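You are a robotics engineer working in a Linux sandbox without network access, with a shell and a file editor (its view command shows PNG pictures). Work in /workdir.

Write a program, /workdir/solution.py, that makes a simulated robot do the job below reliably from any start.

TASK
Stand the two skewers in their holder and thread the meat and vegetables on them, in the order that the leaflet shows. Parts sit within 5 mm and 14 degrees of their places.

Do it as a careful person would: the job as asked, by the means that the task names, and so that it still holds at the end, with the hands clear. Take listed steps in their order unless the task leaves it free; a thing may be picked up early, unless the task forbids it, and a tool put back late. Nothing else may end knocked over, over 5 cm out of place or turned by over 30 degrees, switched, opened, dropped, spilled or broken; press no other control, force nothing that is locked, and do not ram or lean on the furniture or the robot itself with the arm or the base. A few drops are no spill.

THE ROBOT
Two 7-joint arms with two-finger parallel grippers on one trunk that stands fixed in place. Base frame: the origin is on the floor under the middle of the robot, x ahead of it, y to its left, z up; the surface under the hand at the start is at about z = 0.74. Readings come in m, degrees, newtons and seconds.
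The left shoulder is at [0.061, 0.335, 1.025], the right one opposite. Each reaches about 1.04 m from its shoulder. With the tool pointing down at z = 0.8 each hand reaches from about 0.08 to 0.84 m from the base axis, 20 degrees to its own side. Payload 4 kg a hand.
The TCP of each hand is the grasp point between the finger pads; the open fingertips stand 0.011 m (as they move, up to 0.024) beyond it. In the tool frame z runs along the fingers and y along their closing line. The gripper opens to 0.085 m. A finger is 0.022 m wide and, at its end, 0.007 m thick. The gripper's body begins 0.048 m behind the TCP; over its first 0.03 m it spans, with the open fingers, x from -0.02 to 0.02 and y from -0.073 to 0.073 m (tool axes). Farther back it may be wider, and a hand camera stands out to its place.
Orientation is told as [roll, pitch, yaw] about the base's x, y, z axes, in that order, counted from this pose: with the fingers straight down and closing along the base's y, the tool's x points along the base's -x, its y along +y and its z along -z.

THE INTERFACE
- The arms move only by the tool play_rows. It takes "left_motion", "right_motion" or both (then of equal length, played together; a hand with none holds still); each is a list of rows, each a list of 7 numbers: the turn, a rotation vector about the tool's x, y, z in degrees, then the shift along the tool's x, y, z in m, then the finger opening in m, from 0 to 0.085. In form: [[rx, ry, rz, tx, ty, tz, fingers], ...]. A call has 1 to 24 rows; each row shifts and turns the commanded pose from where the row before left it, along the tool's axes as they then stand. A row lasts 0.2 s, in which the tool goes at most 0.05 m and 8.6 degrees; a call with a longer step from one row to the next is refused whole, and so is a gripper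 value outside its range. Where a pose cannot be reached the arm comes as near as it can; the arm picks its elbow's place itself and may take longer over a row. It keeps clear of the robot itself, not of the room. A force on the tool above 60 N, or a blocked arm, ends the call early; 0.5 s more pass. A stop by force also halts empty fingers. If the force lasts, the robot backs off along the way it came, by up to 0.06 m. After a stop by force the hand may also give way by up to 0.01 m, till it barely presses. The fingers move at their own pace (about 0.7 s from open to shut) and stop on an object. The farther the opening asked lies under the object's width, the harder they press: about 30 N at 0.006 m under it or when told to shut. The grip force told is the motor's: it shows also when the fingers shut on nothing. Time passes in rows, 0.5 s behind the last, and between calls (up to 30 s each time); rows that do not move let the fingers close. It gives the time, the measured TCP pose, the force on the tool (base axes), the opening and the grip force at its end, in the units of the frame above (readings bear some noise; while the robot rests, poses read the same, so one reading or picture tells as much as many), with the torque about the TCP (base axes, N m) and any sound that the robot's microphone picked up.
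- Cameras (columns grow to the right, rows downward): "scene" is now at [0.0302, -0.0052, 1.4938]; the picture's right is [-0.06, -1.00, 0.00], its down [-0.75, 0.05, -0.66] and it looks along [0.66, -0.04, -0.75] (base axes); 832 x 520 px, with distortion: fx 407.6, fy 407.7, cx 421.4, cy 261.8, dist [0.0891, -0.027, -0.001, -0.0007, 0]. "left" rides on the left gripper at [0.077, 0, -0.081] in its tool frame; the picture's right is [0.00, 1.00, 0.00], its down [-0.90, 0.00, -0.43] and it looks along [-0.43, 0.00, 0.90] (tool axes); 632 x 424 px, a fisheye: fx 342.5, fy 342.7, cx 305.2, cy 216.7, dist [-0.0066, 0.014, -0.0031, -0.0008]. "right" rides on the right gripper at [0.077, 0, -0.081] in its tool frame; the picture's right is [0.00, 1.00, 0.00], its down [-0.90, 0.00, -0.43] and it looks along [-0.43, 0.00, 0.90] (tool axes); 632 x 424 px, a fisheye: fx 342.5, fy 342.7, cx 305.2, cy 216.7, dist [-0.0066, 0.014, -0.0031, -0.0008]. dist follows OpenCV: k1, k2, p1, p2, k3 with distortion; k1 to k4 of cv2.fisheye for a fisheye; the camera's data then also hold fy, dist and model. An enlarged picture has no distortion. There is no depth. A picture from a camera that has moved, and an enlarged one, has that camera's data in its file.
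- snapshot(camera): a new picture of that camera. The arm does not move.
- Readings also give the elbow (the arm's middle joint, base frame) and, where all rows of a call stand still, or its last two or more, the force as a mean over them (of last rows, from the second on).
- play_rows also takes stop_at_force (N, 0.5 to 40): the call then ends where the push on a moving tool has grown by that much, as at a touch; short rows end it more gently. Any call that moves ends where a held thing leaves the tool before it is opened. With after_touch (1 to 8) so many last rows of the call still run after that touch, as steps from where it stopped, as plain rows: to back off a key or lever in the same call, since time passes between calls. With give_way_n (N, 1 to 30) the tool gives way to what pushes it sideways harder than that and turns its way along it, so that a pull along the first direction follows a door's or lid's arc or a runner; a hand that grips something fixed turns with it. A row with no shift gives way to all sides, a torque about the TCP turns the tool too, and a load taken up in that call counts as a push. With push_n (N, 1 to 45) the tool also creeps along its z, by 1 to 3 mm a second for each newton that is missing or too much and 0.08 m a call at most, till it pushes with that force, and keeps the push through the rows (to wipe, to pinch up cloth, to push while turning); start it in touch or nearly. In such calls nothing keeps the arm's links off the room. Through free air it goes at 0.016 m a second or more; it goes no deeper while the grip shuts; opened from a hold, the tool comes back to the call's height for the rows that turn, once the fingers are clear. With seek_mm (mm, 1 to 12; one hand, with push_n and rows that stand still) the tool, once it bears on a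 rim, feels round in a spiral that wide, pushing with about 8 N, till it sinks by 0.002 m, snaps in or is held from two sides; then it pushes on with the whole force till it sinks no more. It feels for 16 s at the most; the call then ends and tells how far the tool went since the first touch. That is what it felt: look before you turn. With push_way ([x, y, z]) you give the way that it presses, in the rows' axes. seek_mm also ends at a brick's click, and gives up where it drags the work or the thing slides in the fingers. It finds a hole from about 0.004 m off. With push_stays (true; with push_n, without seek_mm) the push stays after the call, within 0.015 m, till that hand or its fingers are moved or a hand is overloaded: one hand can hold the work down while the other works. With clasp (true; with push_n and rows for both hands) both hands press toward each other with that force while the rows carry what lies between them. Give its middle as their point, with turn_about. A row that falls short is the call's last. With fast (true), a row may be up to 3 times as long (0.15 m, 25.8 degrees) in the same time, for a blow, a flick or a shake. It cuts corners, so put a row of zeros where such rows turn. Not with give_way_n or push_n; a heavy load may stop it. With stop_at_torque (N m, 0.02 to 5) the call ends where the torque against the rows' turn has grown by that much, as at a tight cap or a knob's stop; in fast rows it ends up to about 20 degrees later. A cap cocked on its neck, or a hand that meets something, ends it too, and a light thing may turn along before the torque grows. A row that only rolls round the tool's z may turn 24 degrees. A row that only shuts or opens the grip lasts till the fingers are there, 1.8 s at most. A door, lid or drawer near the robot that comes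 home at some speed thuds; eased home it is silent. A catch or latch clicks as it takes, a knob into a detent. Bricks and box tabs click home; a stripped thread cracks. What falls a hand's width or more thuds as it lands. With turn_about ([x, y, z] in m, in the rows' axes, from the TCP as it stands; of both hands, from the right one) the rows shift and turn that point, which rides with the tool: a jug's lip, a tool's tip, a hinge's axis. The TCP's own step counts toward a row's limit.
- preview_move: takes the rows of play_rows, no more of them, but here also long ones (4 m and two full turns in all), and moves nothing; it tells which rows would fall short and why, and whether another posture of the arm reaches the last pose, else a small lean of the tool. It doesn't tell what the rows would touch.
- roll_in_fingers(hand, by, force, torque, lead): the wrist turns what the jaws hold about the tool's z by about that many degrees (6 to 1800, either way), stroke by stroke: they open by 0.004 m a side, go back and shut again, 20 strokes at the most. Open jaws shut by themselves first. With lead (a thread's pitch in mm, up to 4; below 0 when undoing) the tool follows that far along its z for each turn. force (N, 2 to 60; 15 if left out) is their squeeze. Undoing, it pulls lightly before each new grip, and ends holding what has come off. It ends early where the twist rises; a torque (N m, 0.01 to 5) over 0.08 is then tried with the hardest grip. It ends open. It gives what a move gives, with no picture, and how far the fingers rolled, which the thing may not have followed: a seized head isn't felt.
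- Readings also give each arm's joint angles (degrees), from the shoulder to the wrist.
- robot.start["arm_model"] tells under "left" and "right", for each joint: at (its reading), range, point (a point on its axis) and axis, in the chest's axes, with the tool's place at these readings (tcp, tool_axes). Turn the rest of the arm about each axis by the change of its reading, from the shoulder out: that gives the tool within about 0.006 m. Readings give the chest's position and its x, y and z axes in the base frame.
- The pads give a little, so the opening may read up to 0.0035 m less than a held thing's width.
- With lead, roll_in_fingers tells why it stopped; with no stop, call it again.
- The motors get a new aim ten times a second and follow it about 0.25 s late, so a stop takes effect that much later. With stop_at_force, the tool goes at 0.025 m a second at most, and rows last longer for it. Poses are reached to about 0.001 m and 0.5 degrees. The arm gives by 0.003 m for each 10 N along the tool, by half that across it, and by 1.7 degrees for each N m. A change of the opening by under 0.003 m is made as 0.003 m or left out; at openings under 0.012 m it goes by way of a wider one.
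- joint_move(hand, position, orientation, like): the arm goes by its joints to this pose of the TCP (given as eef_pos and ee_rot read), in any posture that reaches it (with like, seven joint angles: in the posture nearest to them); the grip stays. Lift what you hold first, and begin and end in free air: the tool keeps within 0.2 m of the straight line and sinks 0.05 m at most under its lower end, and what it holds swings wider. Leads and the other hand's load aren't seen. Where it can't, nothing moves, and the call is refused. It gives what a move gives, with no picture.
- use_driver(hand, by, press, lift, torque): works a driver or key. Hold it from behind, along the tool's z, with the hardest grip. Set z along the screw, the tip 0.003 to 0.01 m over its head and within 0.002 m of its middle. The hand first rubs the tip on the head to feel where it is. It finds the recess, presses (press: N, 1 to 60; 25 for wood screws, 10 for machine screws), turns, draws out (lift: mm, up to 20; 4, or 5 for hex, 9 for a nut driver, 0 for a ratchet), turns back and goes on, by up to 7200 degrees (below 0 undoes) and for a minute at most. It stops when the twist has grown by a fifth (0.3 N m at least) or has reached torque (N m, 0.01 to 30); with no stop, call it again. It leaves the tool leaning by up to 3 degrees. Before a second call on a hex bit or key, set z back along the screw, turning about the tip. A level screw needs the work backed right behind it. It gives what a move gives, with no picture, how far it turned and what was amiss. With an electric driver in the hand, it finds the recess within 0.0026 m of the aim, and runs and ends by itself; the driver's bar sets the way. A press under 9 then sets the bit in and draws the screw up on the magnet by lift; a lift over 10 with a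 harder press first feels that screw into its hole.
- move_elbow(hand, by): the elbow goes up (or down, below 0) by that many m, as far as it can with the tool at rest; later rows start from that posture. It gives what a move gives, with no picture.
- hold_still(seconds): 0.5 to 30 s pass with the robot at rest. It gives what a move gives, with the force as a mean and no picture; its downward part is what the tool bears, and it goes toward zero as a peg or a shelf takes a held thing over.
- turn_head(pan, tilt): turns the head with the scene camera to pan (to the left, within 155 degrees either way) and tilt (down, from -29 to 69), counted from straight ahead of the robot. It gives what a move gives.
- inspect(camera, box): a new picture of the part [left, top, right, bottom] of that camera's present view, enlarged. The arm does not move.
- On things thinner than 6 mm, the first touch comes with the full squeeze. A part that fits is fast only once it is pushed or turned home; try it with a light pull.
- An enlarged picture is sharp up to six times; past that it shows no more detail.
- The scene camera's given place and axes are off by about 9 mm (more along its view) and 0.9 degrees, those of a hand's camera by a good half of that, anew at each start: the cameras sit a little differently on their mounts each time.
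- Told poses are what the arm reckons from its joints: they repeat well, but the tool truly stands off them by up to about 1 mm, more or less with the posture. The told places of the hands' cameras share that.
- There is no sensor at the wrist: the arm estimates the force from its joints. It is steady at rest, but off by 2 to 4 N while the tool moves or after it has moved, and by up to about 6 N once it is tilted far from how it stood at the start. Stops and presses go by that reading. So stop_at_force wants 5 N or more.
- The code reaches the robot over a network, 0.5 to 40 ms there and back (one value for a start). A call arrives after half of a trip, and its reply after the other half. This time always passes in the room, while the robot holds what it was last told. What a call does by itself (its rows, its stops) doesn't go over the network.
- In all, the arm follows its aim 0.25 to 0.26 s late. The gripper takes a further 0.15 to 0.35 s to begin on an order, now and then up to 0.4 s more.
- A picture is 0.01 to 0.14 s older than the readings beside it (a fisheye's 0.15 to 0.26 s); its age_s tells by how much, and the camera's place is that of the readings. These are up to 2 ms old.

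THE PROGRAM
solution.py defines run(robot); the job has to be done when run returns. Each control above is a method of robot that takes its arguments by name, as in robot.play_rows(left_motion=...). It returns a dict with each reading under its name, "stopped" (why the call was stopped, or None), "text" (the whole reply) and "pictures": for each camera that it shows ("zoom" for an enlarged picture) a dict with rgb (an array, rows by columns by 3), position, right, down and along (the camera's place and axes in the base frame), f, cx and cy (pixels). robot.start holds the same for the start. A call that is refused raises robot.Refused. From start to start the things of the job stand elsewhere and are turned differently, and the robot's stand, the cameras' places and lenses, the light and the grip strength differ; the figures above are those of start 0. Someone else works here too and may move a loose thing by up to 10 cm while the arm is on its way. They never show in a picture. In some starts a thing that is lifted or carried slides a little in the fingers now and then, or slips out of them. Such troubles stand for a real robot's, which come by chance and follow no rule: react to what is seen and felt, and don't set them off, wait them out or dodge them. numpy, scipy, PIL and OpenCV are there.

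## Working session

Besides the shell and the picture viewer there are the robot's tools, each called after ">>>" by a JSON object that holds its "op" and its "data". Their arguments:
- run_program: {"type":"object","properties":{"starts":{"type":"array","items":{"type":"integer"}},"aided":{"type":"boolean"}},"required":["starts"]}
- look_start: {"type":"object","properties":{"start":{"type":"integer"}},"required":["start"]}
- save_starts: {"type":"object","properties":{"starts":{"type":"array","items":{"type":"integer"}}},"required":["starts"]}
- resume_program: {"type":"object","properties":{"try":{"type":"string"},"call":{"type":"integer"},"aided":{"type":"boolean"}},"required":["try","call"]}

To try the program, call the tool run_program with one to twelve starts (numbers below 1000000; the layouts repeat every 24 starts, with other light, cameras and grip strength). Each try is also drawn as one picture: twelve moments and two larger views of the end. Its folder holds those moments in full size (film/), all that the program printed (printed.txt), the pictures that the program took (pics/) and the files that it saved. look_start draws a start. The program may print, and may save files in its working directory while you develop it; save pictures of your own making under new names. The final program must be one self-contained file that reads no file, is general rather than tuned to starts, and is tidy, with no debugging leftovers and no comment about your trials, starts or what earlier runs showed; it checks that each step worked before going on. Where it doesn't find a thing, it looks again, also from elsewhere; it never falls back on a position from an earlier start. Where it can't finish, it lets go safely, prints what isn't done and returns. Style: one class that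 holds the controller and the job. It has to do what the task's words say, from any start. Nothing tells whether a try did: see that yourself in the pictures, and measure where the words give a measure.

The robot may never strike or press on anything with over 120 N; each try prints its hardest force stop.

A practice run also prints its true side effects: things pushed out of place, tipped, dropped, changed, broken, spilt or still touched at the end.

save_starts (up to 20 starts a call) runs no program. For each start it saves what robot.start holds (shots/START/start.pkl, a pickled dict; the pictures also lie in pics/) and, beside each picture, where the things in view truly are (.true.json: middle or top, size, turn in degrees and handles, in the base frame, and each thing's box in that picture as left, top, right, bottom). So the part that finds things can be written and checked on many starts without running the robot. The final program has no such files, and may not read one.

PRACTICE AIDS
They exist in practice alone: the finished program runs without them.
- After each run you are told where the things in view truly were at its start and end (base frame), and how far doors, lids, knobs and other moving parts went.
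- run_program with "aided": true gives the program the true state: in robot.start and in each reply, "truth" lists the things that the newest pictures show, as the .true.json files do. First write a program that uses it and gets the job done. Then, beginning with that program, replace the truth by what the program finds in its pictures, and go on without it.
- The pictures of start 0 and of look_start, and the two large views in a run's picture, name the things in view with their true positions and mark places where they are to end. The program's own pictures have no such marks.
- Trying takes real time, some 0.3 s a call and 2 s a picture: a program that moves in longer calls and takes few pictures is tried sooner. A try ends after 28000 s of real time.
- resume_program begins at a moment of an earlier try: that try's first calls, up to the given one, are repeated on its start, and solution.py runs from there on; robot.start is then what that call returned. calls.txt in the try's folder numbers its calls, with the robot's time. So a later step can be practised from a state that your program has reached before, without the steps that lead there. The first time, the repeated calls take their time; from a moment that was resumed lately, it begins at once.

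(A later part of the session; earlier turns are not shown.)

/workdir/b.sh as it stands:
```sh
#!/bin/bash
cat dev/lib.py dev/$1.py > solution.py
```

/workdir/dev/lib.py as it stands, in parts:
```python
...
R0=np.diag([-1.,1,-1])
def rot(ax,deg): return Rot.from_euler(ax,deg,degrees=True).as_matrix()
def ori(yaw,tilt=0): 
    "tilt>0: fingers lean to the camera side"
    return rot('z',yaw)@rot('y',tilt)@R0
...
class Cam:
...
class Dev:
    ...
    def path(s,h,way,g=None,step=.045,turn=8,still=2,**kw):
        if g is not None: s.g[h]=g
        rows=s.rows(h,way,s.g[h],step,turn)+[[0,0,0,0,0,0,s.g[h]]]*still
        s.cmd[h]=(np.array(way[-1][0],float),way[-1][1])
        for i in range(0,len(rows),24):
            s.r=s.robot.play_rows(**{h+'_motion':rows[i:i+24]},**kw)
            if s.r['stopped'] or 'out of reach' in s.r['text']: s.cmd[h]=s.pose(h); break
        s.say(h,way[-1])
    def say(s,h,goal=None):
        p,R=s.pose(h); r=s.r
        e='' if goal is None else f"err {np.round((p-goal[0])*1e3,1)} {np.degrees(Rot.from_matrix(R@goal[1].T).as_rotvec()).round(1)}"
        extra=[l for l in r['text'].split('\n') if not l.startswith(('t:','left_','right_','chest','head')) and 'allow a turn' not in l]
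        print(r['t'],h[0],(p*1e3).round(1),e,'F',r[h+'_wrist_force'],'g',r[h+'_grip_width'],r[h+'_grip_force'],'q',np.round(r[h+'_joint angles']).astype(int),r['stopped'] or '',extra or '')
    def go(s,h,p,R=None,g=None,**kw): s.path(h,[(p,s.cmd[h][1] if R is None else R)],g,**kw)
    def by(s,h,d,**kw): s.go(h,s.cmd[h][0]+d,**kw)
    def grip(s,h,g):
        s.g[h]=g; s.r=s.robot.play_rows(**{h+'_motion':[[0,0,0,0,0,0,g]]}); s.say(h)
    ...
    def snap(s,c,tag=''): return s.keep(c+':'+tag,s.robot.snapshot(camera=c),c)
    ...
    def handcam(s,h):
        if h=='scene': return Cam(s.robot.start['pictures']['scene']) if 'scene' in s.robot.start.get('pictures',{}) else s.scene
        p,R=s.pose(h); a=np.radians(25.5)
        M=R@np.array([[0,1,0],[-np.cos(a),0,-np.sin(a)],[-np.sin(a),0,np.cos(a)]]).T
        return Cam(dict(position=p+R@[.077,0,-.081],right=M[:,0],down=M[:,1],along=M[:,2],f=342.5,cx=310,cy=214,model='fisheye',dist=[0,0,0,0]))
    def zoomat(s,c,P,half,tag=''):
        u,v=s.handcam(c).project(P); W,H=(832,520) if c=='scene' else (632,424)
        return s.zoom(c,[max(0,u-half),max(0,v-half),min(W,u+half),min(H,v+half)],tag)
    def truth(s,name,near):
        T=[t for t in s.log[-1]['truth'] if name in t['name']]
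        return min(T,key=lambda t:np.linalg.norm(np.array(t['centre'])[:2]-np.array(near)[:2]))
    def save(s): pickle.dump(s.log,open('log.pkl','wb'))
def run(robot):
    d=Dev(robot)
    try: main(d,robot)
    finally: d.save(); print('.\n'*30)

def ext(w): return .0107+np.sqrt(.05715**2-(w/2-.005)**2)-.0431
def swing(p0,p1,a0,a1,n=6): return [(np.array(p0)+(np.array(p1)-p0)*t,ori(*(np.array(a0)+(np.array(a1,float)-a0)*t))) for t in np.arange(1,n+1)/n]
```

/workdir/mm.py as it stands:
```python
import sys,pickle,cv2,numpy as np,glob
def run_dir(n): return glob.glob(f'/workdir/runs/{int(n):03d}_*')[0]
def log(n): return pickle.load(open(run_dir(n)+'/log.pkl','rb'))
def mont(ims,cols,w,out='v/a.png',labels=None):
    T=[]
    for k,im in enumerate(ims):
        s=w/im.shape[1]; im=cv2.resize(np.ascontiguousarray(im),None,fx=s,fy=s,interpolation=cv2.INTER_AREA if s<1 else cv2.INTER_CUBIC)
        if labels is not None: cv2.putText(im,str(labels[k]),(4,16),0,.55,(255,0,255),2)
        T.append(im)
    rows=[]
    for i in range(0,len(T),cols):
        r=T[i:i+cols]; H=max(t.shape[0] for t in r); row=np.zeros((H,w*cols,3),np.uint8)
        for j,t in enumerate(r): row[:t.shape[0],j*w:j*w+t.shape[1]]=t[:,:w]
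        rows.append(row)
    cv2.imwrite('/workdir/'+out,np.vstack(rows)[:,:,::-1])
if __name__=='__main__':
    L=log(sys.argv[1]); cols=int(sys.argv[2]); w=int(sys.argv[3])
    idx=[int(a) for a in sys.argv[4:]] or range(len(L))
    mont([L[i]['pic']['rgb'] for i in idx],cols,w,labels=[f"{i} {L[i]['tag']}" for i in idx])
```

```bash
cd /workdir; grep -v '^\.$' runs/005_start0/printed.txt | cut -c1-330; python3 mm.py 5 5 330
```

```text
6.5 l [549.8 300.4 950. ] err [-0.2  0.4  0. ] [-0.   0.1  0.1] F [0.3, -1.7, 1.6] g 0.0853 0.0 q [ 26  15  26 119 -17  18  12]  
15.1 r [ 550.  -200.5  920.5] err [ 0.  -0.5  0.5] [-0.1  0.  -0.1] F [-2.3, 0.5, 0.9] g 0.03 0.1 q [  3  32   1  90 -24  59 -80]  
16.8 r [604.1 -86.4 833.6] err [ 0.1  0.2 -0.9] [-0.1  0.   0. ] F [-2.4, 0.7, 1.6] g 0.03 0.0 q [ 14  47  -1  79 -24  51 -89]  
20.1 r [604.3 -87.1 774.3] err [ 0.3 -0.5 -0.2] [-0.1  0.   0. ] F [-1.7, -0.8, 1.1] g 0.03 0.1 q [ 13  52  -2  81 -26  44 -86]  
21.2 r [604.4 -87.  774.4]  F [-1.7, -0.6, 1.3] g 0.0059 28.8 q [ 13  52  -2  81 -26  44 -86]  
22.9 r [604.2 -86.7 804.5] err [ 0.2 -0.1 -0. ] [-0.1  0.   0. ] F [-1.4, -0.1, 1.5] g 0.0059 28.0 q [ 13  50  -1  80 -25  48 -88]  
24.4 r [604.3 -86.5 904.3] err [ 0.3  0.1 -0.2] [-0.1  0.   0. ] F [-2.0, -1.1, 1.7] g 0.0059 28.9 q [ 15  42   1  75 -23  60 -93]  
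29.5 r [624.4 -40.3 926.4] err [-0.1 -0.3 -0.2] [ 0.2 -0.1  0.2] F [0.5, 1.0, -3.5] g 0.0059 28.7 q [  93   87   92  118   44  -32 -126]  
31.0 r [704.7 -40.6 880.7] err [ 0.2 -0.6 -0.9] [ 0.2 -0.   0.1] F [-0.1, -0.1, -3.7] g 0.0059 28.8 q [  83   93   89  106   39  -30 -128]  
33.9 r [704.7 -40.1 836.6] err [ 0.2 -0.1  2. ] [ 0.2 -0.2 -0. ] F [-0.8, -1.0, 2.2] g 0.0059 28.4 q [  83   99   87  105   33  -29 -129]  
35.5 r [704.7 -40.  836.5]  F [-0.2, -0.3, -2.1] g 0.03 0.0 q [  83   99   87  105   33  -29 -129]  
36.8 r [644.1 -40.4 854. ] err [-0.4 -0.4 -0.6] [ 0.2 -0.1  0.1] F [0.0, 1.4, -3.3] g 0.03 0.0 q [  91   97   87  114   34  -31 -127]  
[{'name': 'beech-handled skewer', 'centre': [0.556, -0.103, 0.759], 'size': [0.024, 0.024, 0.214], 'yaw': 180.0, 'tilt': 90, 'foot_top_z': [0.747, 0.771]}, {'name': 'beech-handled skewer', 'centre': [0.72, -0.04, 0.853], 'size': [0.024, 0.024, 0.214], 'yaw': -90.0, 'tilt': 0, 'foot_top_z': [0.746, 0.96]}]
41.5 r [ 550.6 -150.4  919.5] err [ 0.6 -0.4 -0.5] [ 0.1 -0.1 -0.2] F [-1.1, 0.3, 0.6] g 0.03 0.0 q [ 10  33   2  89 -25  57 -84]  
43.0 r [556.  -86.9 834. ] err [ 0.  -0.3 -0.5] [ 0.1 -0.1 -0.2] F [-0.8, 0.5, 1.8] g 0.03 0.1 q [ 16  42   0  90 -28  45 -86]  
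46.3 r [556.  -86.6 773.9] err [ 0.   0.  -0.6] [ 0.1 -0.1 -0.2] F [-0.8, 0.9, 0.6] g 0.03 0.0 q [ 14  48  -2  92 -30  38 -82]  
47.6 r [556.1 -86.5 774. ]  F [-1.0, 0.8, 0.4] g 0.0059 28.0 q [ 14  48  -2  92 -30  38 -82]  
49.4 r [556.4 -86.8 804. ] err [ 0.4 -0.2 -0.5] [ 0.1 -0.1 -0.2] F [-1.1, 0.7, 0.4] g 0.0059 28.2 q [ 15  45   0  92 -30  42 -84]  
50.9 r [556.5 -86.9 903.9] err [ 0.5 -0.3 -0.6] [ 0.1 -0.1 -0.2] F [-1.8, 0.9, 1.3] g 0.0059 28.6 q [ 16  36   2  86 -25  55 -91]  
56.1 r [ 624.3 -159.9  925.9] err [-0.2  0.1 -0.7] [ 0.1 -0.   0.1] F [0.4, 1.2, -3.5] g 0.0059 28.2 q [  81   88   93  132   29  -54 -107]  
57.6 r [ 704.6 -160.1  880.1] err [ 0.1 -0.1 -1.5] [ 0.1  0.1 -0. ] F [0.1, 1.1, -2.2] g 0.0059 28.8 q [  73   94   89  119   24  -50 -110]  
60.6 r [ 704.9 -160.1  836.1] err [ 0.4 -0.1  1.5] [ 0.1 -0.1 -0. ] F [0.3, 1.1, 0.9] g 0.0059 28.8 q [  73  100   86  117   17  -48 -110]  
62.2 r [ 704.8 -160.1  836. ]  F [0.7, 1.2, -3.2] g 0.03 0.1 q [  73  100   86  117   17  -48 -110]  
63.5 r [ 644.3 -159.4  853.6] err [-0.2  0.6 -1. ] [ 0.1 -0.1  0.1] F [0.5, 1.4, -2.5] g 0.03 0.0 q [  80   99   86  128   18  -52 -109]  
[{'name': 'beech-handled skewer', 'centre': [0.72, -0.16, 0.853], 'size': [0.024, 0.024, 0.214], 'yaw': -90.0, 'tilt': 0, 'foot_top_z': [0.746, 0.96]}, {'name': 'beech-handled skewer', 'centre': [0.72, -0.04, 0.853], 'size': [0.024, 0.024, 0.214], 'yaw': -90.0, 'tilt': 0, 'foot_top_z': [0.746, 0.96]}]
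70.7 r [ 584.4 -281.8  914.6] err [ 34.4  68.2 -35.4] [-0.1  0.3  0. ] F [0.5, -0.1, -3.5] g 0.03 0.1 q [-14  50 -36 145 -18 -86  24]  ['right hand out of reach, approached as far as the arm can: row 4 (row 4: joint 4 at its end (1 is at the shoulder); short by 0.006 m and 0.0 degrees)']
```

View /workdir/v/a.png

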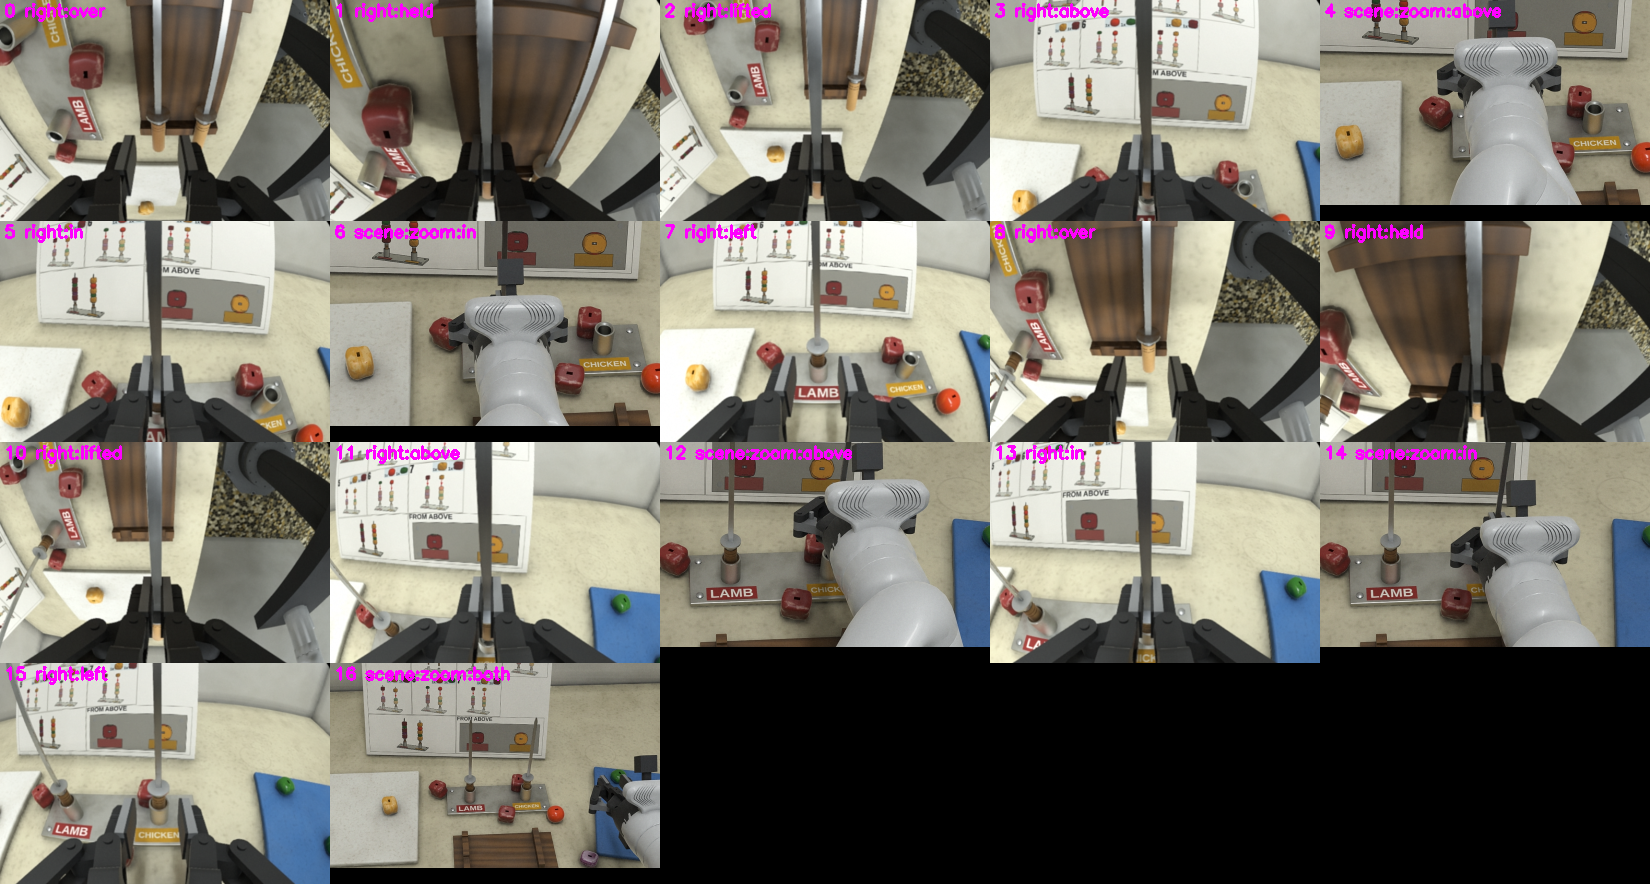

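```bash
cd /workdir; tail -7 runs/005_start0/calls.txt; python3 - <<'E'
s=open('dev/lib.py').read()
s=s.replace("return Cam(s.robot.start['pictures']['scene']) if 'scene' in s.robot.start.get('pictures',{}) else s.scene","return Cam(s.robot.snapshot(camera='scene')['pictures']['scene'])")
s=s.replace("""    try: main(d,robot)
    finally: d.save(); print('.\\n'*30)""","""    import contextlib
    with open('out.txt','w') as f, contextlib.redirect_stdout(f):
        try: main(d,robot)
        finally: d.save()""")
open('dev/lib.py','w').write(s)
E
cat > dev/e3.py <<'E'
def tru(d,name,near):
    t=d.truth(name,near); print('   truth',t['name'],t['centre'],t['yaw'],t['tilt']); return t
def main(d,robot):
    d.g['right']=.085
    d.path('right',swing(d.cmd['right'][0],[.6,-.4,.95],(-180,70),(-180,20)))
    h='left'
    c=np.array([.694,.128,.7655]); R=ori(193,60); w=.031
    # pad centre line: lowest corner 2.5 mm over the board
    off=ext(w)-.012
    p=c-R[:,2]*off; low=p[2]+R[2,2]*ext(w)-.011*abs(R[2,0]); p[2]+=.7545-low
    d.go(h,p+[0,0,.06],R,g=.055); d.snap(h,'over')
    d.go(h,p,step=.015,stop_at_force=8); d.zoomat(h,c,70,'open'); tru(d,'chick',c)
    d.grip(h,.026); d.snap(h,'held'); d.zoomat(h,c,70,'held'); tru(d,'chick',c)
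    d.by(h,[0,0,.1]); d.zoomat(h,c+[0,0,.1],70,'lifted'); tru(d,'chick',c)
    rel=R.T@(c-p)
    d.go(h,[.62,.1,1.1],ori(170,90))
    for k in range(2): d.go(h,[.62,.1,1.1],d.cmd[h][1]@rot('z',75))
    d.zoomat('scene',[.63,.1,1.1],40,'under')
    for k in range(2): d.go(h,[.62,.1,1.1],d.cmd[h][1]@rot('z',-75))
    R=ori(90,60)
    q=np.array([.72,-.04,.96+.0135])-R@rel
    d.go(h,q+[0,.04,.03],R); d.snap(h,'beside'); d.zoomat(h,[.72,-.04,.96],70,'tip'); tru(d,'chick',[.72,0])
    d.go(h,q+[0,0,.005]); d.snap(h,'above');tru(d,'chick',[.72,-.04]); d.zoomat('scene',[.72,-.04,.96],40,'above')
    d.go(h,q+[0,0,-.02],step=.003,stop_at_force=6); d.snap(h,'on');tru(d,'chick',[.72,-.04]); tru(d,'beech',[.72,-.04])
    if not d.r['stopped']:
        for dz in (.06,.1,.156):
            d.go(h,q+[0,0,-dz],step=.005,stop_at_force=12); d.snap(h,'down');tru(d,'chick',[.72,-.04]); tru(d,'beech',[.72,-.04])
        d.zoomat('scene',[.72,-.04,.85],60,'down')
        d.grip(h,.05); d.by(h,[0,.06,.02]); d.snap(h,'left');tru(d,'chick',[.72,-.04])
E
./b.sh e3
```

```text
37 60.6 s snapshot
38 60.6 s inspect
39 62.2 s play_rows
40 63.5 s play_rows
41 63.5 s snapshot
42 70.7 s play_rows
43 70.7 s inspect
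```

>>> {"op": "resume_program", "data": {"try": "005_start0", "call": 41, "aided": true}}

```text
start 0: the program ran to its end; ended at 108 s after 37 calls; force stops 0; side effects: none; picture: runs/006_start0/film.png
truly, at the start (base frame, m): beech-handled skewer middle [0.556, -0.103, 0.759], turned 180.0 degrees; beech-handled skewer middle [0.604, -0.103, 0.759], turned -180.0 degrees; lamb cube middle [0.664, -0.113, 0.757], turned 77.0 degrees; onion chunk middle [0.549, -0.261, 0.749], turned -118.0 degrees; lamb cube middle [0.745, 0.027, 0.756], turned -131.0 degrees; pepper chunk middle [0.637, -0.422, 0.762], turned 78.0 degrees; lamb cube middle [0.75, -0.147, 0.76], turned -10.0 degrees; chicken cube middle [0.648, 0.351, 0.754], turned -158.0 degrees; pepper chunk middle [0.759, -0.373, 0.762], turned 10.0 degrees; chicken cube middle [0.694, 0.128, 0.765], turned -167.0 degrees; small tomato middle [0.662, -0.215, 0.755], turned -83.0 degrees; chicken cube middle [0.635, 0.271, 0.765], turned 111.0 degrees; blue prep board middle [0.658, -0.422, 0.746], turned -102.0 degrees; white prep board middle [0.685, 0.19, 0.746], turned -90.0 degrees
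truly, at the end (base frame, m): beech-handled skewer middle [0.72, -0.16, 0.853], turned -90.0 degrees; beech-handled skewer middle [0.72, -0.04, 0.853], turned -90.0 degrees; lamb cube middle [0.664, -0.113, 0.757], turned 77.0 degrees; onion chunk middle [0.549, -0.261, 0.749], turned -118.0 degrees; lamb cube middle [0.745, 0.027, 0.756], turned -131.0 degrees; pepper chunk middle [0.637, -0.422, 0.762], turned 78.0 degrees; lamb cube middle [0.75, -0.147, 0.76], turned -10.0 degrees; chicken cube middle [0.648, 0.351, 0.754], turned -158.0 degrees; pepper chunk middle [0.759, -0.373, 0.762], turned 10.0 degrees; chicken cube middle [0.72, -0.04, 0.821], turned 89.0 degrees; small tomato middle [0.662, -0.215, 0.755], turned -83.0 degrees; chicken cube middle [0.635, 0.271, 0.765], turned 111.0 degrees; white prep board middle [0.685, 0.19, 0.746], turned -90.0 degrees; blue prep board middle [0.658, -0.422, 0.746], turned -102.0 degrees; skewer leaflet middle [0.956, -0.023, 0.873], turned -95.0 degrees
```

```bash
cd /workdir; ls runs; cut -c1-250 runs/006*/out.txt; python3 mm.py 6 5 330
```

```text
003_start0
004_start0
005_start0
006_start0
66.8 r [ 599.7 -399.7  950.3] err [-0.3  0.3  0.3] [0.2 0.2 0.1] F [0.4, 0.3, -0.8] g 0.0848 0.0 q [  38   59   98   99  104  -83 -115]  
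68.9 l [684.  125.4 835.8] err [-0.1 -0.3 -0.1] [ 0.1 -0.3 -0. ] F [-1.1, -1.7, 4.3] g 0.0551 0.1 q [ 64  60  43 107 -50 -20 -11]  
72.2 l [683.9 125.9 775.5] err [-0.2  0.2 -0.4] [ 0.1 -0.3 -0. ] F [-0.5, -2.0, 5.3] g 0.0551 0.0 q [ 61  67  38 105 -49 -25 -15]  
   truth chicken cube [0.694, 0.128, 0.765] -167.0 0
74.0 l [683.9 125.9 775.8]  F [-0.6, -2.1, 5.4] g 0.0292 9.6 q [ 61  67  38 105 -49 -25 -15]  
   truth chicken cube [0.694, 0.127, 0.766] -168.0 0
75.6 l [684.5 125.6 876.1] err [ 0.4 -0.1  0.2] [ 0.1 -0.3 -0. ] F [-0.3, -2.3, 3.8] g 0.0292 9.5 q [ 66  56  48 108 -51 -15  -7]  
   truth chicken cube [0.695, 0.127, 0.866] -168.0 0
77.7 l [ 619.6   99.7 1099.8] err [-0.4 -0.3 -0.2] [-0.1  0.   0.3] F [-1.9, -2.3, 3.2] g 0.0292 9.0 q [ 67  34  44 132 -19 -62 -15]  
80.6 l [ 619.5   99.8 1100.1] err [-0.5 -0.2  0.1] [ 0.1 -0.1 -0.2] F [-1.0, -1.7, 4.1] g 0.0292 10.0 q [ 81  47  70 133  -7 -57  35]  
83.5 l [ 619.5  100.  1100. ] err [-0.5  0.   0. ] [-0.1 -0.1  0. ] F [-1.6, -2.4, 4.7] g 0.0292 9.8 q [ 86  70  94 133  10 -56  73]  
86.5 l [ 619.1   99.9 1100.6] err [-0.9 -0.1  0.6] [-0.  -0.1  0.1] F [-1.8, -2.5, 3.6] g 0.0292 9.2 q [ 82  47  71 133  -8 -56  35]  
89.4 l [ 619.2   99.5 1100.1] err [-0.8 -0.5  0.1] [-0.  -0.  -0.1] F [-1.6, -2.7, 3.1] g 0.0292 9.4 q [ 67  34  44 132 -19 -62 -15]  
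92.8 l [ 719.5    9.7 1014.1] err [-0.5 -0.5  0.2] [-0.  -0.2  0. ] F [-1.7, -0.5, -1.7] g 0.0292 9.7 q [ 15  60  31  47  94 -91 -76]  
   truth chicken cube [0.719, -0.002, 1.004] 89.0 0
94.2 l [719.3 -30.  989.2] err [-0.7 -0.2  0.3] [-0.  -0.2 -0.1] F [-1.5, -1.3, -1.2] g 0.0292 9.5 q [ 18  62  31  48  93 -87 -76]  
   truth chicken cube [0.719, -0.041, 0.979] 89.0 1
97.0 l [719.5 -29.8 963.8] err [-0.5  0.  -0.1] [-0.  -0.2  0. ] F [-1.7, -1.5, -0.7] g 0.0292 9.5 q [ 18  63  30  49  92 -86 -73]  
   truth chicken cube [0.719, -0.041, 0.954] 89.0 0
   truth beech-handled skewer [0.72, -0.04, 0.853] -90.0 0
99.5 l [719.7 -30.4 924.1] err [-0.3 -0.6  0.2] [-0.  -0.2 -0.1] F [-1.1, 0.0, 0.6] g 0.0292 9.4 q [ 18  66  30  51  91 -84 -69]  
   truth chicken cube [0.719, -0.042, 0.914] 89.0 1
   truth beech-handled skewer [0.72, -0.041, 0.853] -90.0 1
102.2 l [719.8 -30.3 884.2] err [-0.2 -0.5  0.3] [-0.  -0.1 -0. ] F [-0.9, -0.9, -1.5] g 0.0292 9.5 q [ 18  69  29  51  90 -83 -66]  
   truth chicken cube [0.72, -0.042, 0.874] 89.0 1
   truth beech-handled skewer [0.72, -0.041, 0.853] -90.0 1
105.5 l [720.  -29.8 831.5] err [0.  0.  3.6] [-0.2 -0.2  0. ] F [-1.7, -0.5, 2.0] g 0.0292 10.0 q [ 18  74  27  51  89 -81 -62]  
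   truth chicken cube [0.72, -0.041, 0.821] 89.0 1
   truth beech-handled skewer [0.72, -0.041, 0.853] -90.0 1
106.7 l [719.6 -30.1 829. ]  F [-1.0, -0.1, -0.4] g 0.05 0.1 q [ 18  74  27  51  89 -81 -62]  
108.0 l [719.7  30.2 850. ] err [-0.3  0.   2.1] [-0.1 -0.   0. ] F [-0.6, -2.3, -1.2] g 0.05 0.0 q [ 14  72  30  53  90 -86 -60]  
   truth chicken cube [0.72, -0.04, 0.821] 89.0 0
```

View /workdir/v/a.png

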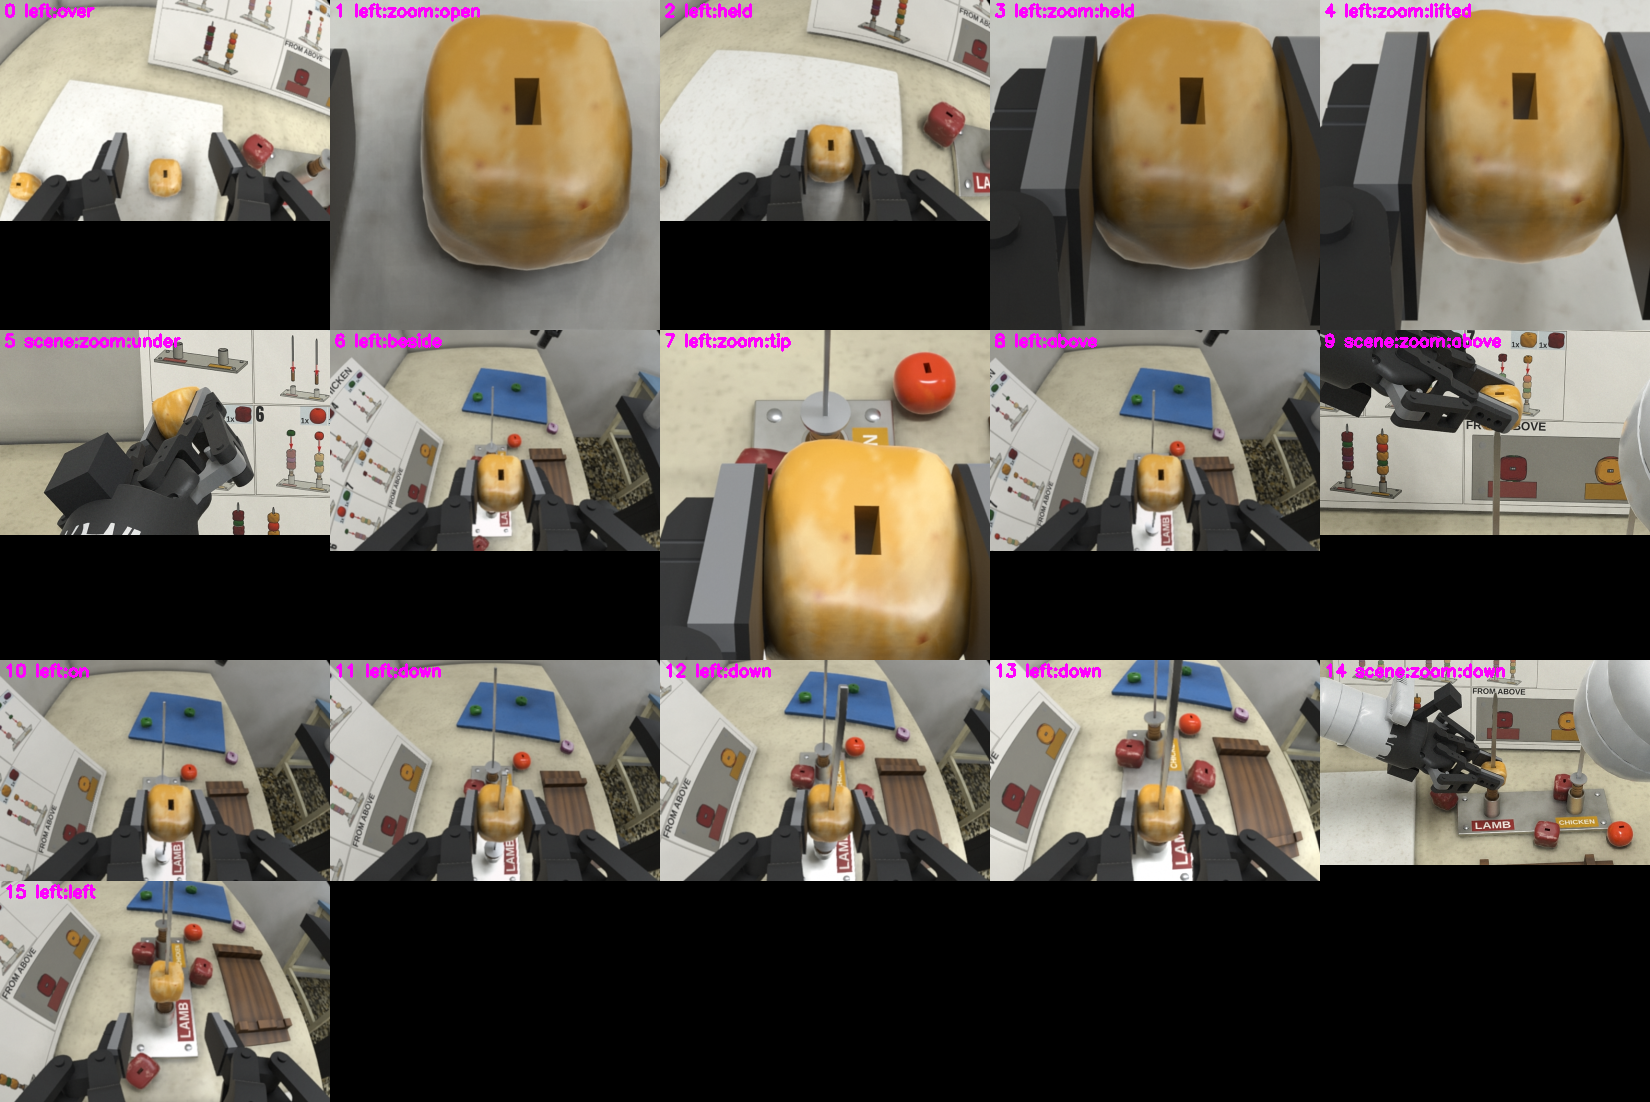

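```bash
cd /workdir; sed -n '58,70p' runs/006_start0/calls.txt; cat >> dev/lib.py <<'E'
def tru(d,name,near):
    t=d.truth(name,near); print('   truth',t['name'],t['centre'],t['yaw'],t['tilt']); return t
def jmove(d,h,p,R,like=None):
    kw={} if like is None else dict(like=[float(v) for v in like])
    try: d.r=d.robot.joint_move(hand=h,position=[float(v) for v in p],orientation=[float(v) for v in Rot.from_matrix(R@R0.T).as_euler('xyz',degrees=True)],**kw)
    except d.robot.Refused as e: print('refused',e); return False
    d.cmd[h]=(np.array(p,float),R); d.say(h,d.cmd[h]); return True
def wait(d,t=.5): d.r=d.robot.hold_still(seconds=t)
E
cat > dev/e4.py <<'E'
def main(d,robot):
    h='left'; d.g[h]=.026
    p0,R=d.cmd[h]; print(p0)
    for dx,dy in [(1.5,0),(2,0),(2.7,0),(3.5,0),(-.5,0),(-1.2,0),(-2,0),(.7,3),(.7,4.5),(.7,-2),(.7,-3.5)]:
        print('offset',dx,dy)
        q=p0+np.array([dx,dy,0])*1e-3
        d.go(h,q,R,still=1); d.go(h,q+[0,0,-.013],R,step=.002,stop_at_force=5,still=0)
        d.snap(h,f'{dx},{dy}'); tru(d,'chick',[.72,-.04]); tru(d,'beech',[.72,-.04])
        d.go(h,q,R,still=0)
    d.by(h,[0,0,.05]); d.go(h,[.55,-.1,1.1])
    print(robot.preview_move(left_motion=[[0,0,0,.7,0,0,.026]])['text'])
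    jmove(d,'right',[.55,-.2,1.02],ori(90,-105)); wait(d)
    d.snap('right','under'); d.zoomat('right',[.55,-.11,1.08],50,'under')
E
./b.sh e4
```

```text
58 89.4 s play_rows
59 92.8 s play_rows
60 92.9 s snapshot
61 92.9 s inspect
62 94.2 s play_rows
63 94.2 s snapshot
64 94.2 s snapshot
65 94.2 s inspect
66 97.0 s play_rows
67 97.0 s snapshot
68 99.5 s play_rows
69 99.5 s snapshot
70 102.2 s play_rows
```

>>> {"op": "resume_program", "data": {"try": "006_start0", "call": 63, "aided": true}}

```text
start 0: the program crashed; ended at 135 s after 51 calls; force stops 0; side effects: none; picture: runs/007_start0/film.png
truly, at the start (base frame, m): beech-handled skewer middle [0.556, -0.103, 0.759], turned 180.0 degrees; beech-handled skewer middle [0.604, -0.103, 0.759], turned -180.0 degrees; lamb cube middle [0.664, -0.113, 0.757], turned 77.0 degrees; onion chunk middle [0.549, -0.261, 0.749], turned -118.0 degrees; lamb cube middle [0.745, 0.027, 0.756], turned -131.0 degrees; pepper chunk middle [0.637, -0.422, 0.762], turned 78.0 degrees; lamb cube middle [0.75, -0.147, 0.76], turned -10.0 degrees; chicken cube middle [0.648, 0.351, 0.754], turned -158.0 degrees; pepper chunk middle [0.759, -0.373, 0.762], turned 10.0 degrees; chicken cube middle [0.694, 0.128, 0.765], turned -167.0 degrees; small tomato middle [0.662, -0.215, 0.755], turned -83.0 degrees; chicken cube middle [0.635, 0.271, 0.765], turned 111.0 degrees; blue prep board middle [0.658, -0.422, 0.746], turned -102.0 degrees; white prep board middle [0.685, 0.19, 0.746], turned -90.0 degrees
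truly, at the end (base frame, m): beech-handled skewer middle [0.72, -0.16, 0.853], turned -90.0 degrees; beech-handled skewer middle [0.72, -0.04, 0.853], turned -90.0 degrees; lamb cube middle [0.664, -0.113, 0.757], turned 77.0 degrees; onion chunk middle [0.549, -0.261, 0.749], turned -118.0 degrees; lamb cube middle [0.745, 0.027, 0.756], turned -131.0 degrees; pepper chunk middle [0.637, -0.422, 0.762], turned 78.0 degrees; lamb cube middle [0.75, -0.147, 0.76], turned -10.0 degrees; chicken cube middle [0.648, 0.351, 0.754], turned -158.0 degrees; pepper chunk middle [0.759, -0.373, 0.762], turned 10.0 degrees; chicken cube middle [0.719, 0.112, 0.765], turned -3.0 degrees; small tomato middle [0.662, -0.215, 0.755], turned -83.0 degrees; chicken cube middle [0.635, 0.271, 0.765], turned 111.0 degrees; blue prep board middle [0.658, -0.422, 0.746], turned -102.0 degrees
Traceback (most recent call last):
  File "solution.py", line 98, in run
    try: main(d,robot)
         ~~~~^^^^^^^^^
  File "solution.py", line 123, in main
    d.snap('right','under'); d.zoomat('right',[.55,-.11,1.08],50,'under')
                             ~~~~~~~~^^^^^^^^^^^^^^^^^^^^^^^^^^^^^^^^^^^^
  File "solution.py", line 89, in zoomat
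    return s.zoom(c,[max(0,u-half),max(0,v-half),min(W,u+half),min(H,v+half)],tag)
           ~~~~~~^^^^^^^^^^^^^^^^^^^^^^^^^^^^^^^^^^^^^^^^^^^^^^^^^^^^^^^^^^^^^^^^^
  File "solution.py", line 81, in zoom
    def zoom(s,c,box,tag=''): return s.keep(c+':zoom:'+tag,s.robot.inspect(camera=c,box=[int(v) for v in box]),'zoom')
                                                           ~~~~~~~~~~~~~~~^^^^^^^^^^^^^^^^^^^^^^^^^^^^^^^^^^^^
Refused: -168 is not a number from 0 to 632
```

```bash
cd /workdir; cut -c1-200 runs/007*/out.txt | sed 's/ q \[[^]]*\]//' ; python3 mm.py 7 2 640 11 12
```

```text
[ 0.7111 -0.0759  1.0956]
offset 1.5 0
93.1 l [ 712.3  -76.  1095.5] err [-0.3 -0.1 -0.1] [-0.   0.   0.1] F [-3.6, -1.8, -0.6] g 0.0248 0.0  
95.0 l [ 712.5  -75.8 1082.5] err [-0.1  0.1 -0.1] [-0.   0.   0.1] F [-3.6, -2.2, -0.3] g 0.0248 0.0  
   truth chicken cube [0.719, 0.112, 0.765] -3.0 180
   truth beech-handled skewer [0.72, -0.04, 0.853] -90.0 0
95.7 l [ 712.8  -75.8 1095.3] err [ 0.2  0.1 -0.3] [ 0.1 -0.1  0.1] F [-4.0, -3.2, -1.2] g 0.0248 0.1  
offset 2 0
96.6 l [ 712.8  -75.8 1095. ] err [-0.3  0.1 -0.6] [-0.   0.   0.1] F [-4.1, -3.2, -1.0] g 0.0248 0.1  
98.5 l [ 712.5  -75.9 1082.1] err [-0.6  0.  -0.5] [-0.   0.   0.1] F [-4.2, -2.1, 0.8] g 0.0248 0.0  
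   truth chicken cube [0.719, 0.112, 0.765] -3.0 180
   truth beech-handled skewer [0.72, -0.04, 0.853] -90.0 0
99.3 l [ 712.9  -75.8 1095.6] err [-0.2  0.1  0. ] [ 0.1 -0.1  0.1] F [-3.1, -1.9, -0.7] g 0.0248 0.0  
offset 2.7 0
100.2 l [ 712.9  -75.8 1095.4] err [-0.9  0.1 -0.2] [-0.   0.   0.1] F [-3.1, -2.0, -0.6] g 0.0248 0.0  
102.1 l [ 713.6  -76.  1082.3] err [-0.2 -0.1 -0.3] [-0.   0.   0.1] F [-2.5, -3.1, -0.4] g 0.0248 0.1  
   truth chicken cube [0.719, 0.112, 0.765] -3.0 180
   truth beech-handled skewer [0.72, -0.04, 0.853] -90.0 0
103.0 l [ 712.7  -75.9 1095.1] err [-1.1  0.  -0.5] [0.  0.  0.1] F [-3.2, -3.9, -1.8] g 0.0248 0.1  
offset 3.5 0
103.9 l [ 713.8  -75.8 1095.4] err [-0.8  0.1 -0.2] [-0.   0.   0.1] F [-3.0, -3.7, -1.5] g 0.0248 0.0  
105.8 l [ 713.7  -75.8 1082.1] err [-0.9  0.1 -0.5] [0. 0. 0.] F [-4.1, -1.2, -0.9] g 0.0248 0.0  
   truth chicken cube [0.719, 0.112, 0.765] -3.0 180
   truth beech-handled skewer [0.72, -0.04, 0.853] -90.0 0
106.5 l [ 714.   -75.9 1095.1] err [-0.6  0.  -0.5] [ 0.1 -0.   0.1] F [-3.1, -2.3, -0.7] g 0.0248 0.1  
offset -0.5 0
107.4 l [ 709.4  -75.9 1095.9] err [-1.2  0.   0.3] [-0.   0.   0.1] F [-2.3, -3.5, -0.4] g 0.0248 0.0  
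109.3 l [ 709.4  -76.  1082.9] err [-1.2 -0.1  0.3] [-0.   0.   0.1] F [-2.7, -2.4, 0.7] g 0.0248 0.0  
   truth chicken cube [0.719, 0.112, 0.765] -3.0 180
   truth beech-handled skewer [0.72, -0.04, 0.853] -90.0 0
110.0 l [ 709.4  -75.8 1095.1] err [-1.2  0.1 -0.5] [0.  0.1 0.1] F [-3.4, -2.9, -0.1] g 0.0248 0.1  
offset -1.2 0
110.9 l [ 708.4  -76.1 1095.1] err [-1.5 -0.2 -0.5] [-0.   0.   0.1] F [-2.7, -3.1, -0.4] g 0.0248 0.1  
112.8 l [ 708.5  -76.3 1082.3] err [-1.4 -0.4 -0.3] [-0.   0.   0.1] F [-3.0, -2.2, 0.2] g 0.0248 0.0  
   truth chicken cube [0.719, 0.112, 0.765] -3.0 180
   truth beech-handled skewer [0.72, -0.04, 0.853] -90.0 0
113.5 l [ 708.6  -76.2 1095. ] err [-1.3 -0.3 -0.6] [0.  0.1 0.1] F [-3.8, -2.1, 0.1] g 0.0248 0.1  
offset -2 0
114.5 l [ 707.3  -76.4 1095.9] err [-1.8 -0.5  0.3] [-0.   0.   0.1] F [-3.1, -2.5, 0.5] g 0.0248 0.0  
116.4 l [ 707.6  -76.3 1082.6] err [-1.5 -0.4  0. ] [-0.   0.   0.1] F [-4.1, -1.5, 0.4] g 0.0248 0.1  
   truth chicken cube [0.719, 0.112, 0.765] -3.0 180
   truth beech-handled skewer [0.72, -0.04, 0.853] -90.0 0
117.1 l [ 707.6  -76.1 1095.5] err [-1.5 -0.2 -0.1] [ 0.1 -0.   0.1] F [-3.4, -2.4, -1.5] g 0.0248 0.0  
offset 0.7 3
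118.0 l [ 709.6  -73.4 1095.3] err [-2.2 -0.5 -0.3] [0. 0. 0.] F [-2.5, -2.7, -0.6] g 0.0248 0.1  
119.9 l [ 709.4  -73.4 1082.4] err [-2.4 -0.5 -0.2] [-0.   0.   0.1] F [-3.2, -2.2, 0.9] g 0.0248 0.0  
   truth chicken cube [0.719, 0.112, 0.765] -3.0 180
   truth beech-handled skewer [0.72, -0.04, 0.853] -90.0 0
120.6 l [ 709.6  -73.1 1095.3] err [-2.2 -0.2 -0.3] [0.1 0.  0.1] F [-3.6, -1.5, -1.3] g 0.0248 0.1  
offset 0.7 4.5
121.5 l [ 709.4  -71.3 1095.8] err [-2.4  0.1  0.2] [-0.   0.   0.1] F [-3.1, -2.1, -1.5] g 0.0248 0.1  
123.4 l [ 709.5  -71.3 1082.4] err [-2.3  0.1 -0.2] [-0.   0.   0.1] F [-3.0, -2.4, 0.4] g 0.0248 0.1  
   truth chicken cube [0.719, 0.112, 0.765] -3.0 180
   truth beech-handled skewer [0.72, -0.04, 0.853] -90.0 0
124.1 l [ 709.6  -71.3 1095.3] err [-2.2  0.1 -0.3] [0.1 0.  0.1] F [-4.1, -1.4, -0.7] g 0.0248 0.1  
offset 0.7 -2
125.0 l [ 709.1  -77.7 1095.1] err [-2.7  0.2 -0.5] [-0.   0.   0.1] F [-4.3, -2.4, 0.8] g 0.0248 0.0  
127.0 l [ 709.2  -78.1 1082.5] err [-2.6 -0.2 -0.1] [0.  0.  0.1] F [-3.5, -2.1, 0.3] g 0.0248 0.0  
   truth chicken cube [0.719, 0.112, 0.765] -3.0 180
   truth beech-handled skewer [0.72, -0.04, 0.853] -90.0 0
127.7 l [ 708.8  -78.7 1096. ] err [-3.  -0.8  0.4] [ 0.1 -0.   0.1] F [-4.0, -2.7, -1.2] g 0.0248 0.0  
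offset 0.7 -3.5
128.6 l [ 708.9  -79.9 1095.9] err [-2.9 -0.5  0.3] [-0.   0.   0.1] F [-4.3, -1.8, -1.1] g 0.0248 0.1  
130.5 l [ 709.1  -79.8 1083.2] err [-2.7 -0.4  0.6] [-0.  -0.   0.1] F [-3.1, -1.8, 1.3] g 0.0248 0.0  
   truth chicken cube [0.719, 0.112, 0.765] -3.0 180
   truth beech-handled skewer [0.72, -0.04, 0.853] -90.0 0
131.2 l [ 708.2  -79.8 1094.8] err [-3.6 -0.4 -0.8] [0.  0.1 0.1] F [-3.2, -1.4, -0.2] g 0.0248 0.0  
132.5 l [ 708.3  -80.1 1146.3] err [-3.5 -0.7  0.7] [-0.   0.   0.1] F [-3.0, -3.3, -1.6] g 0.0248 0.1  
134.2 l [ 546.3 -100.4 1099.3] err [-3.7 -0.4 -0.7] [0.  0.  0.1] F [-3.9, -3.1, -1.6] g 0.0248 0.1  
left hand would fall short: row 1 (row 1: joint 4 at its end (1 is at the shoulder); short by 0.207 m and 0.0 degrees; no clear posture reaches the last pose from here)
refused it found no way there; nothing movedTraceback (most recent call last):
  File "/workdir/mm.py", line 19, in <module>
    mont([L[i]['pic']['rgb'] for i in idx],cols,w,labels=[f"{i} {L[i]['tag']}" for i in idx])
          ~^^^
IndexError: list index out of range
```

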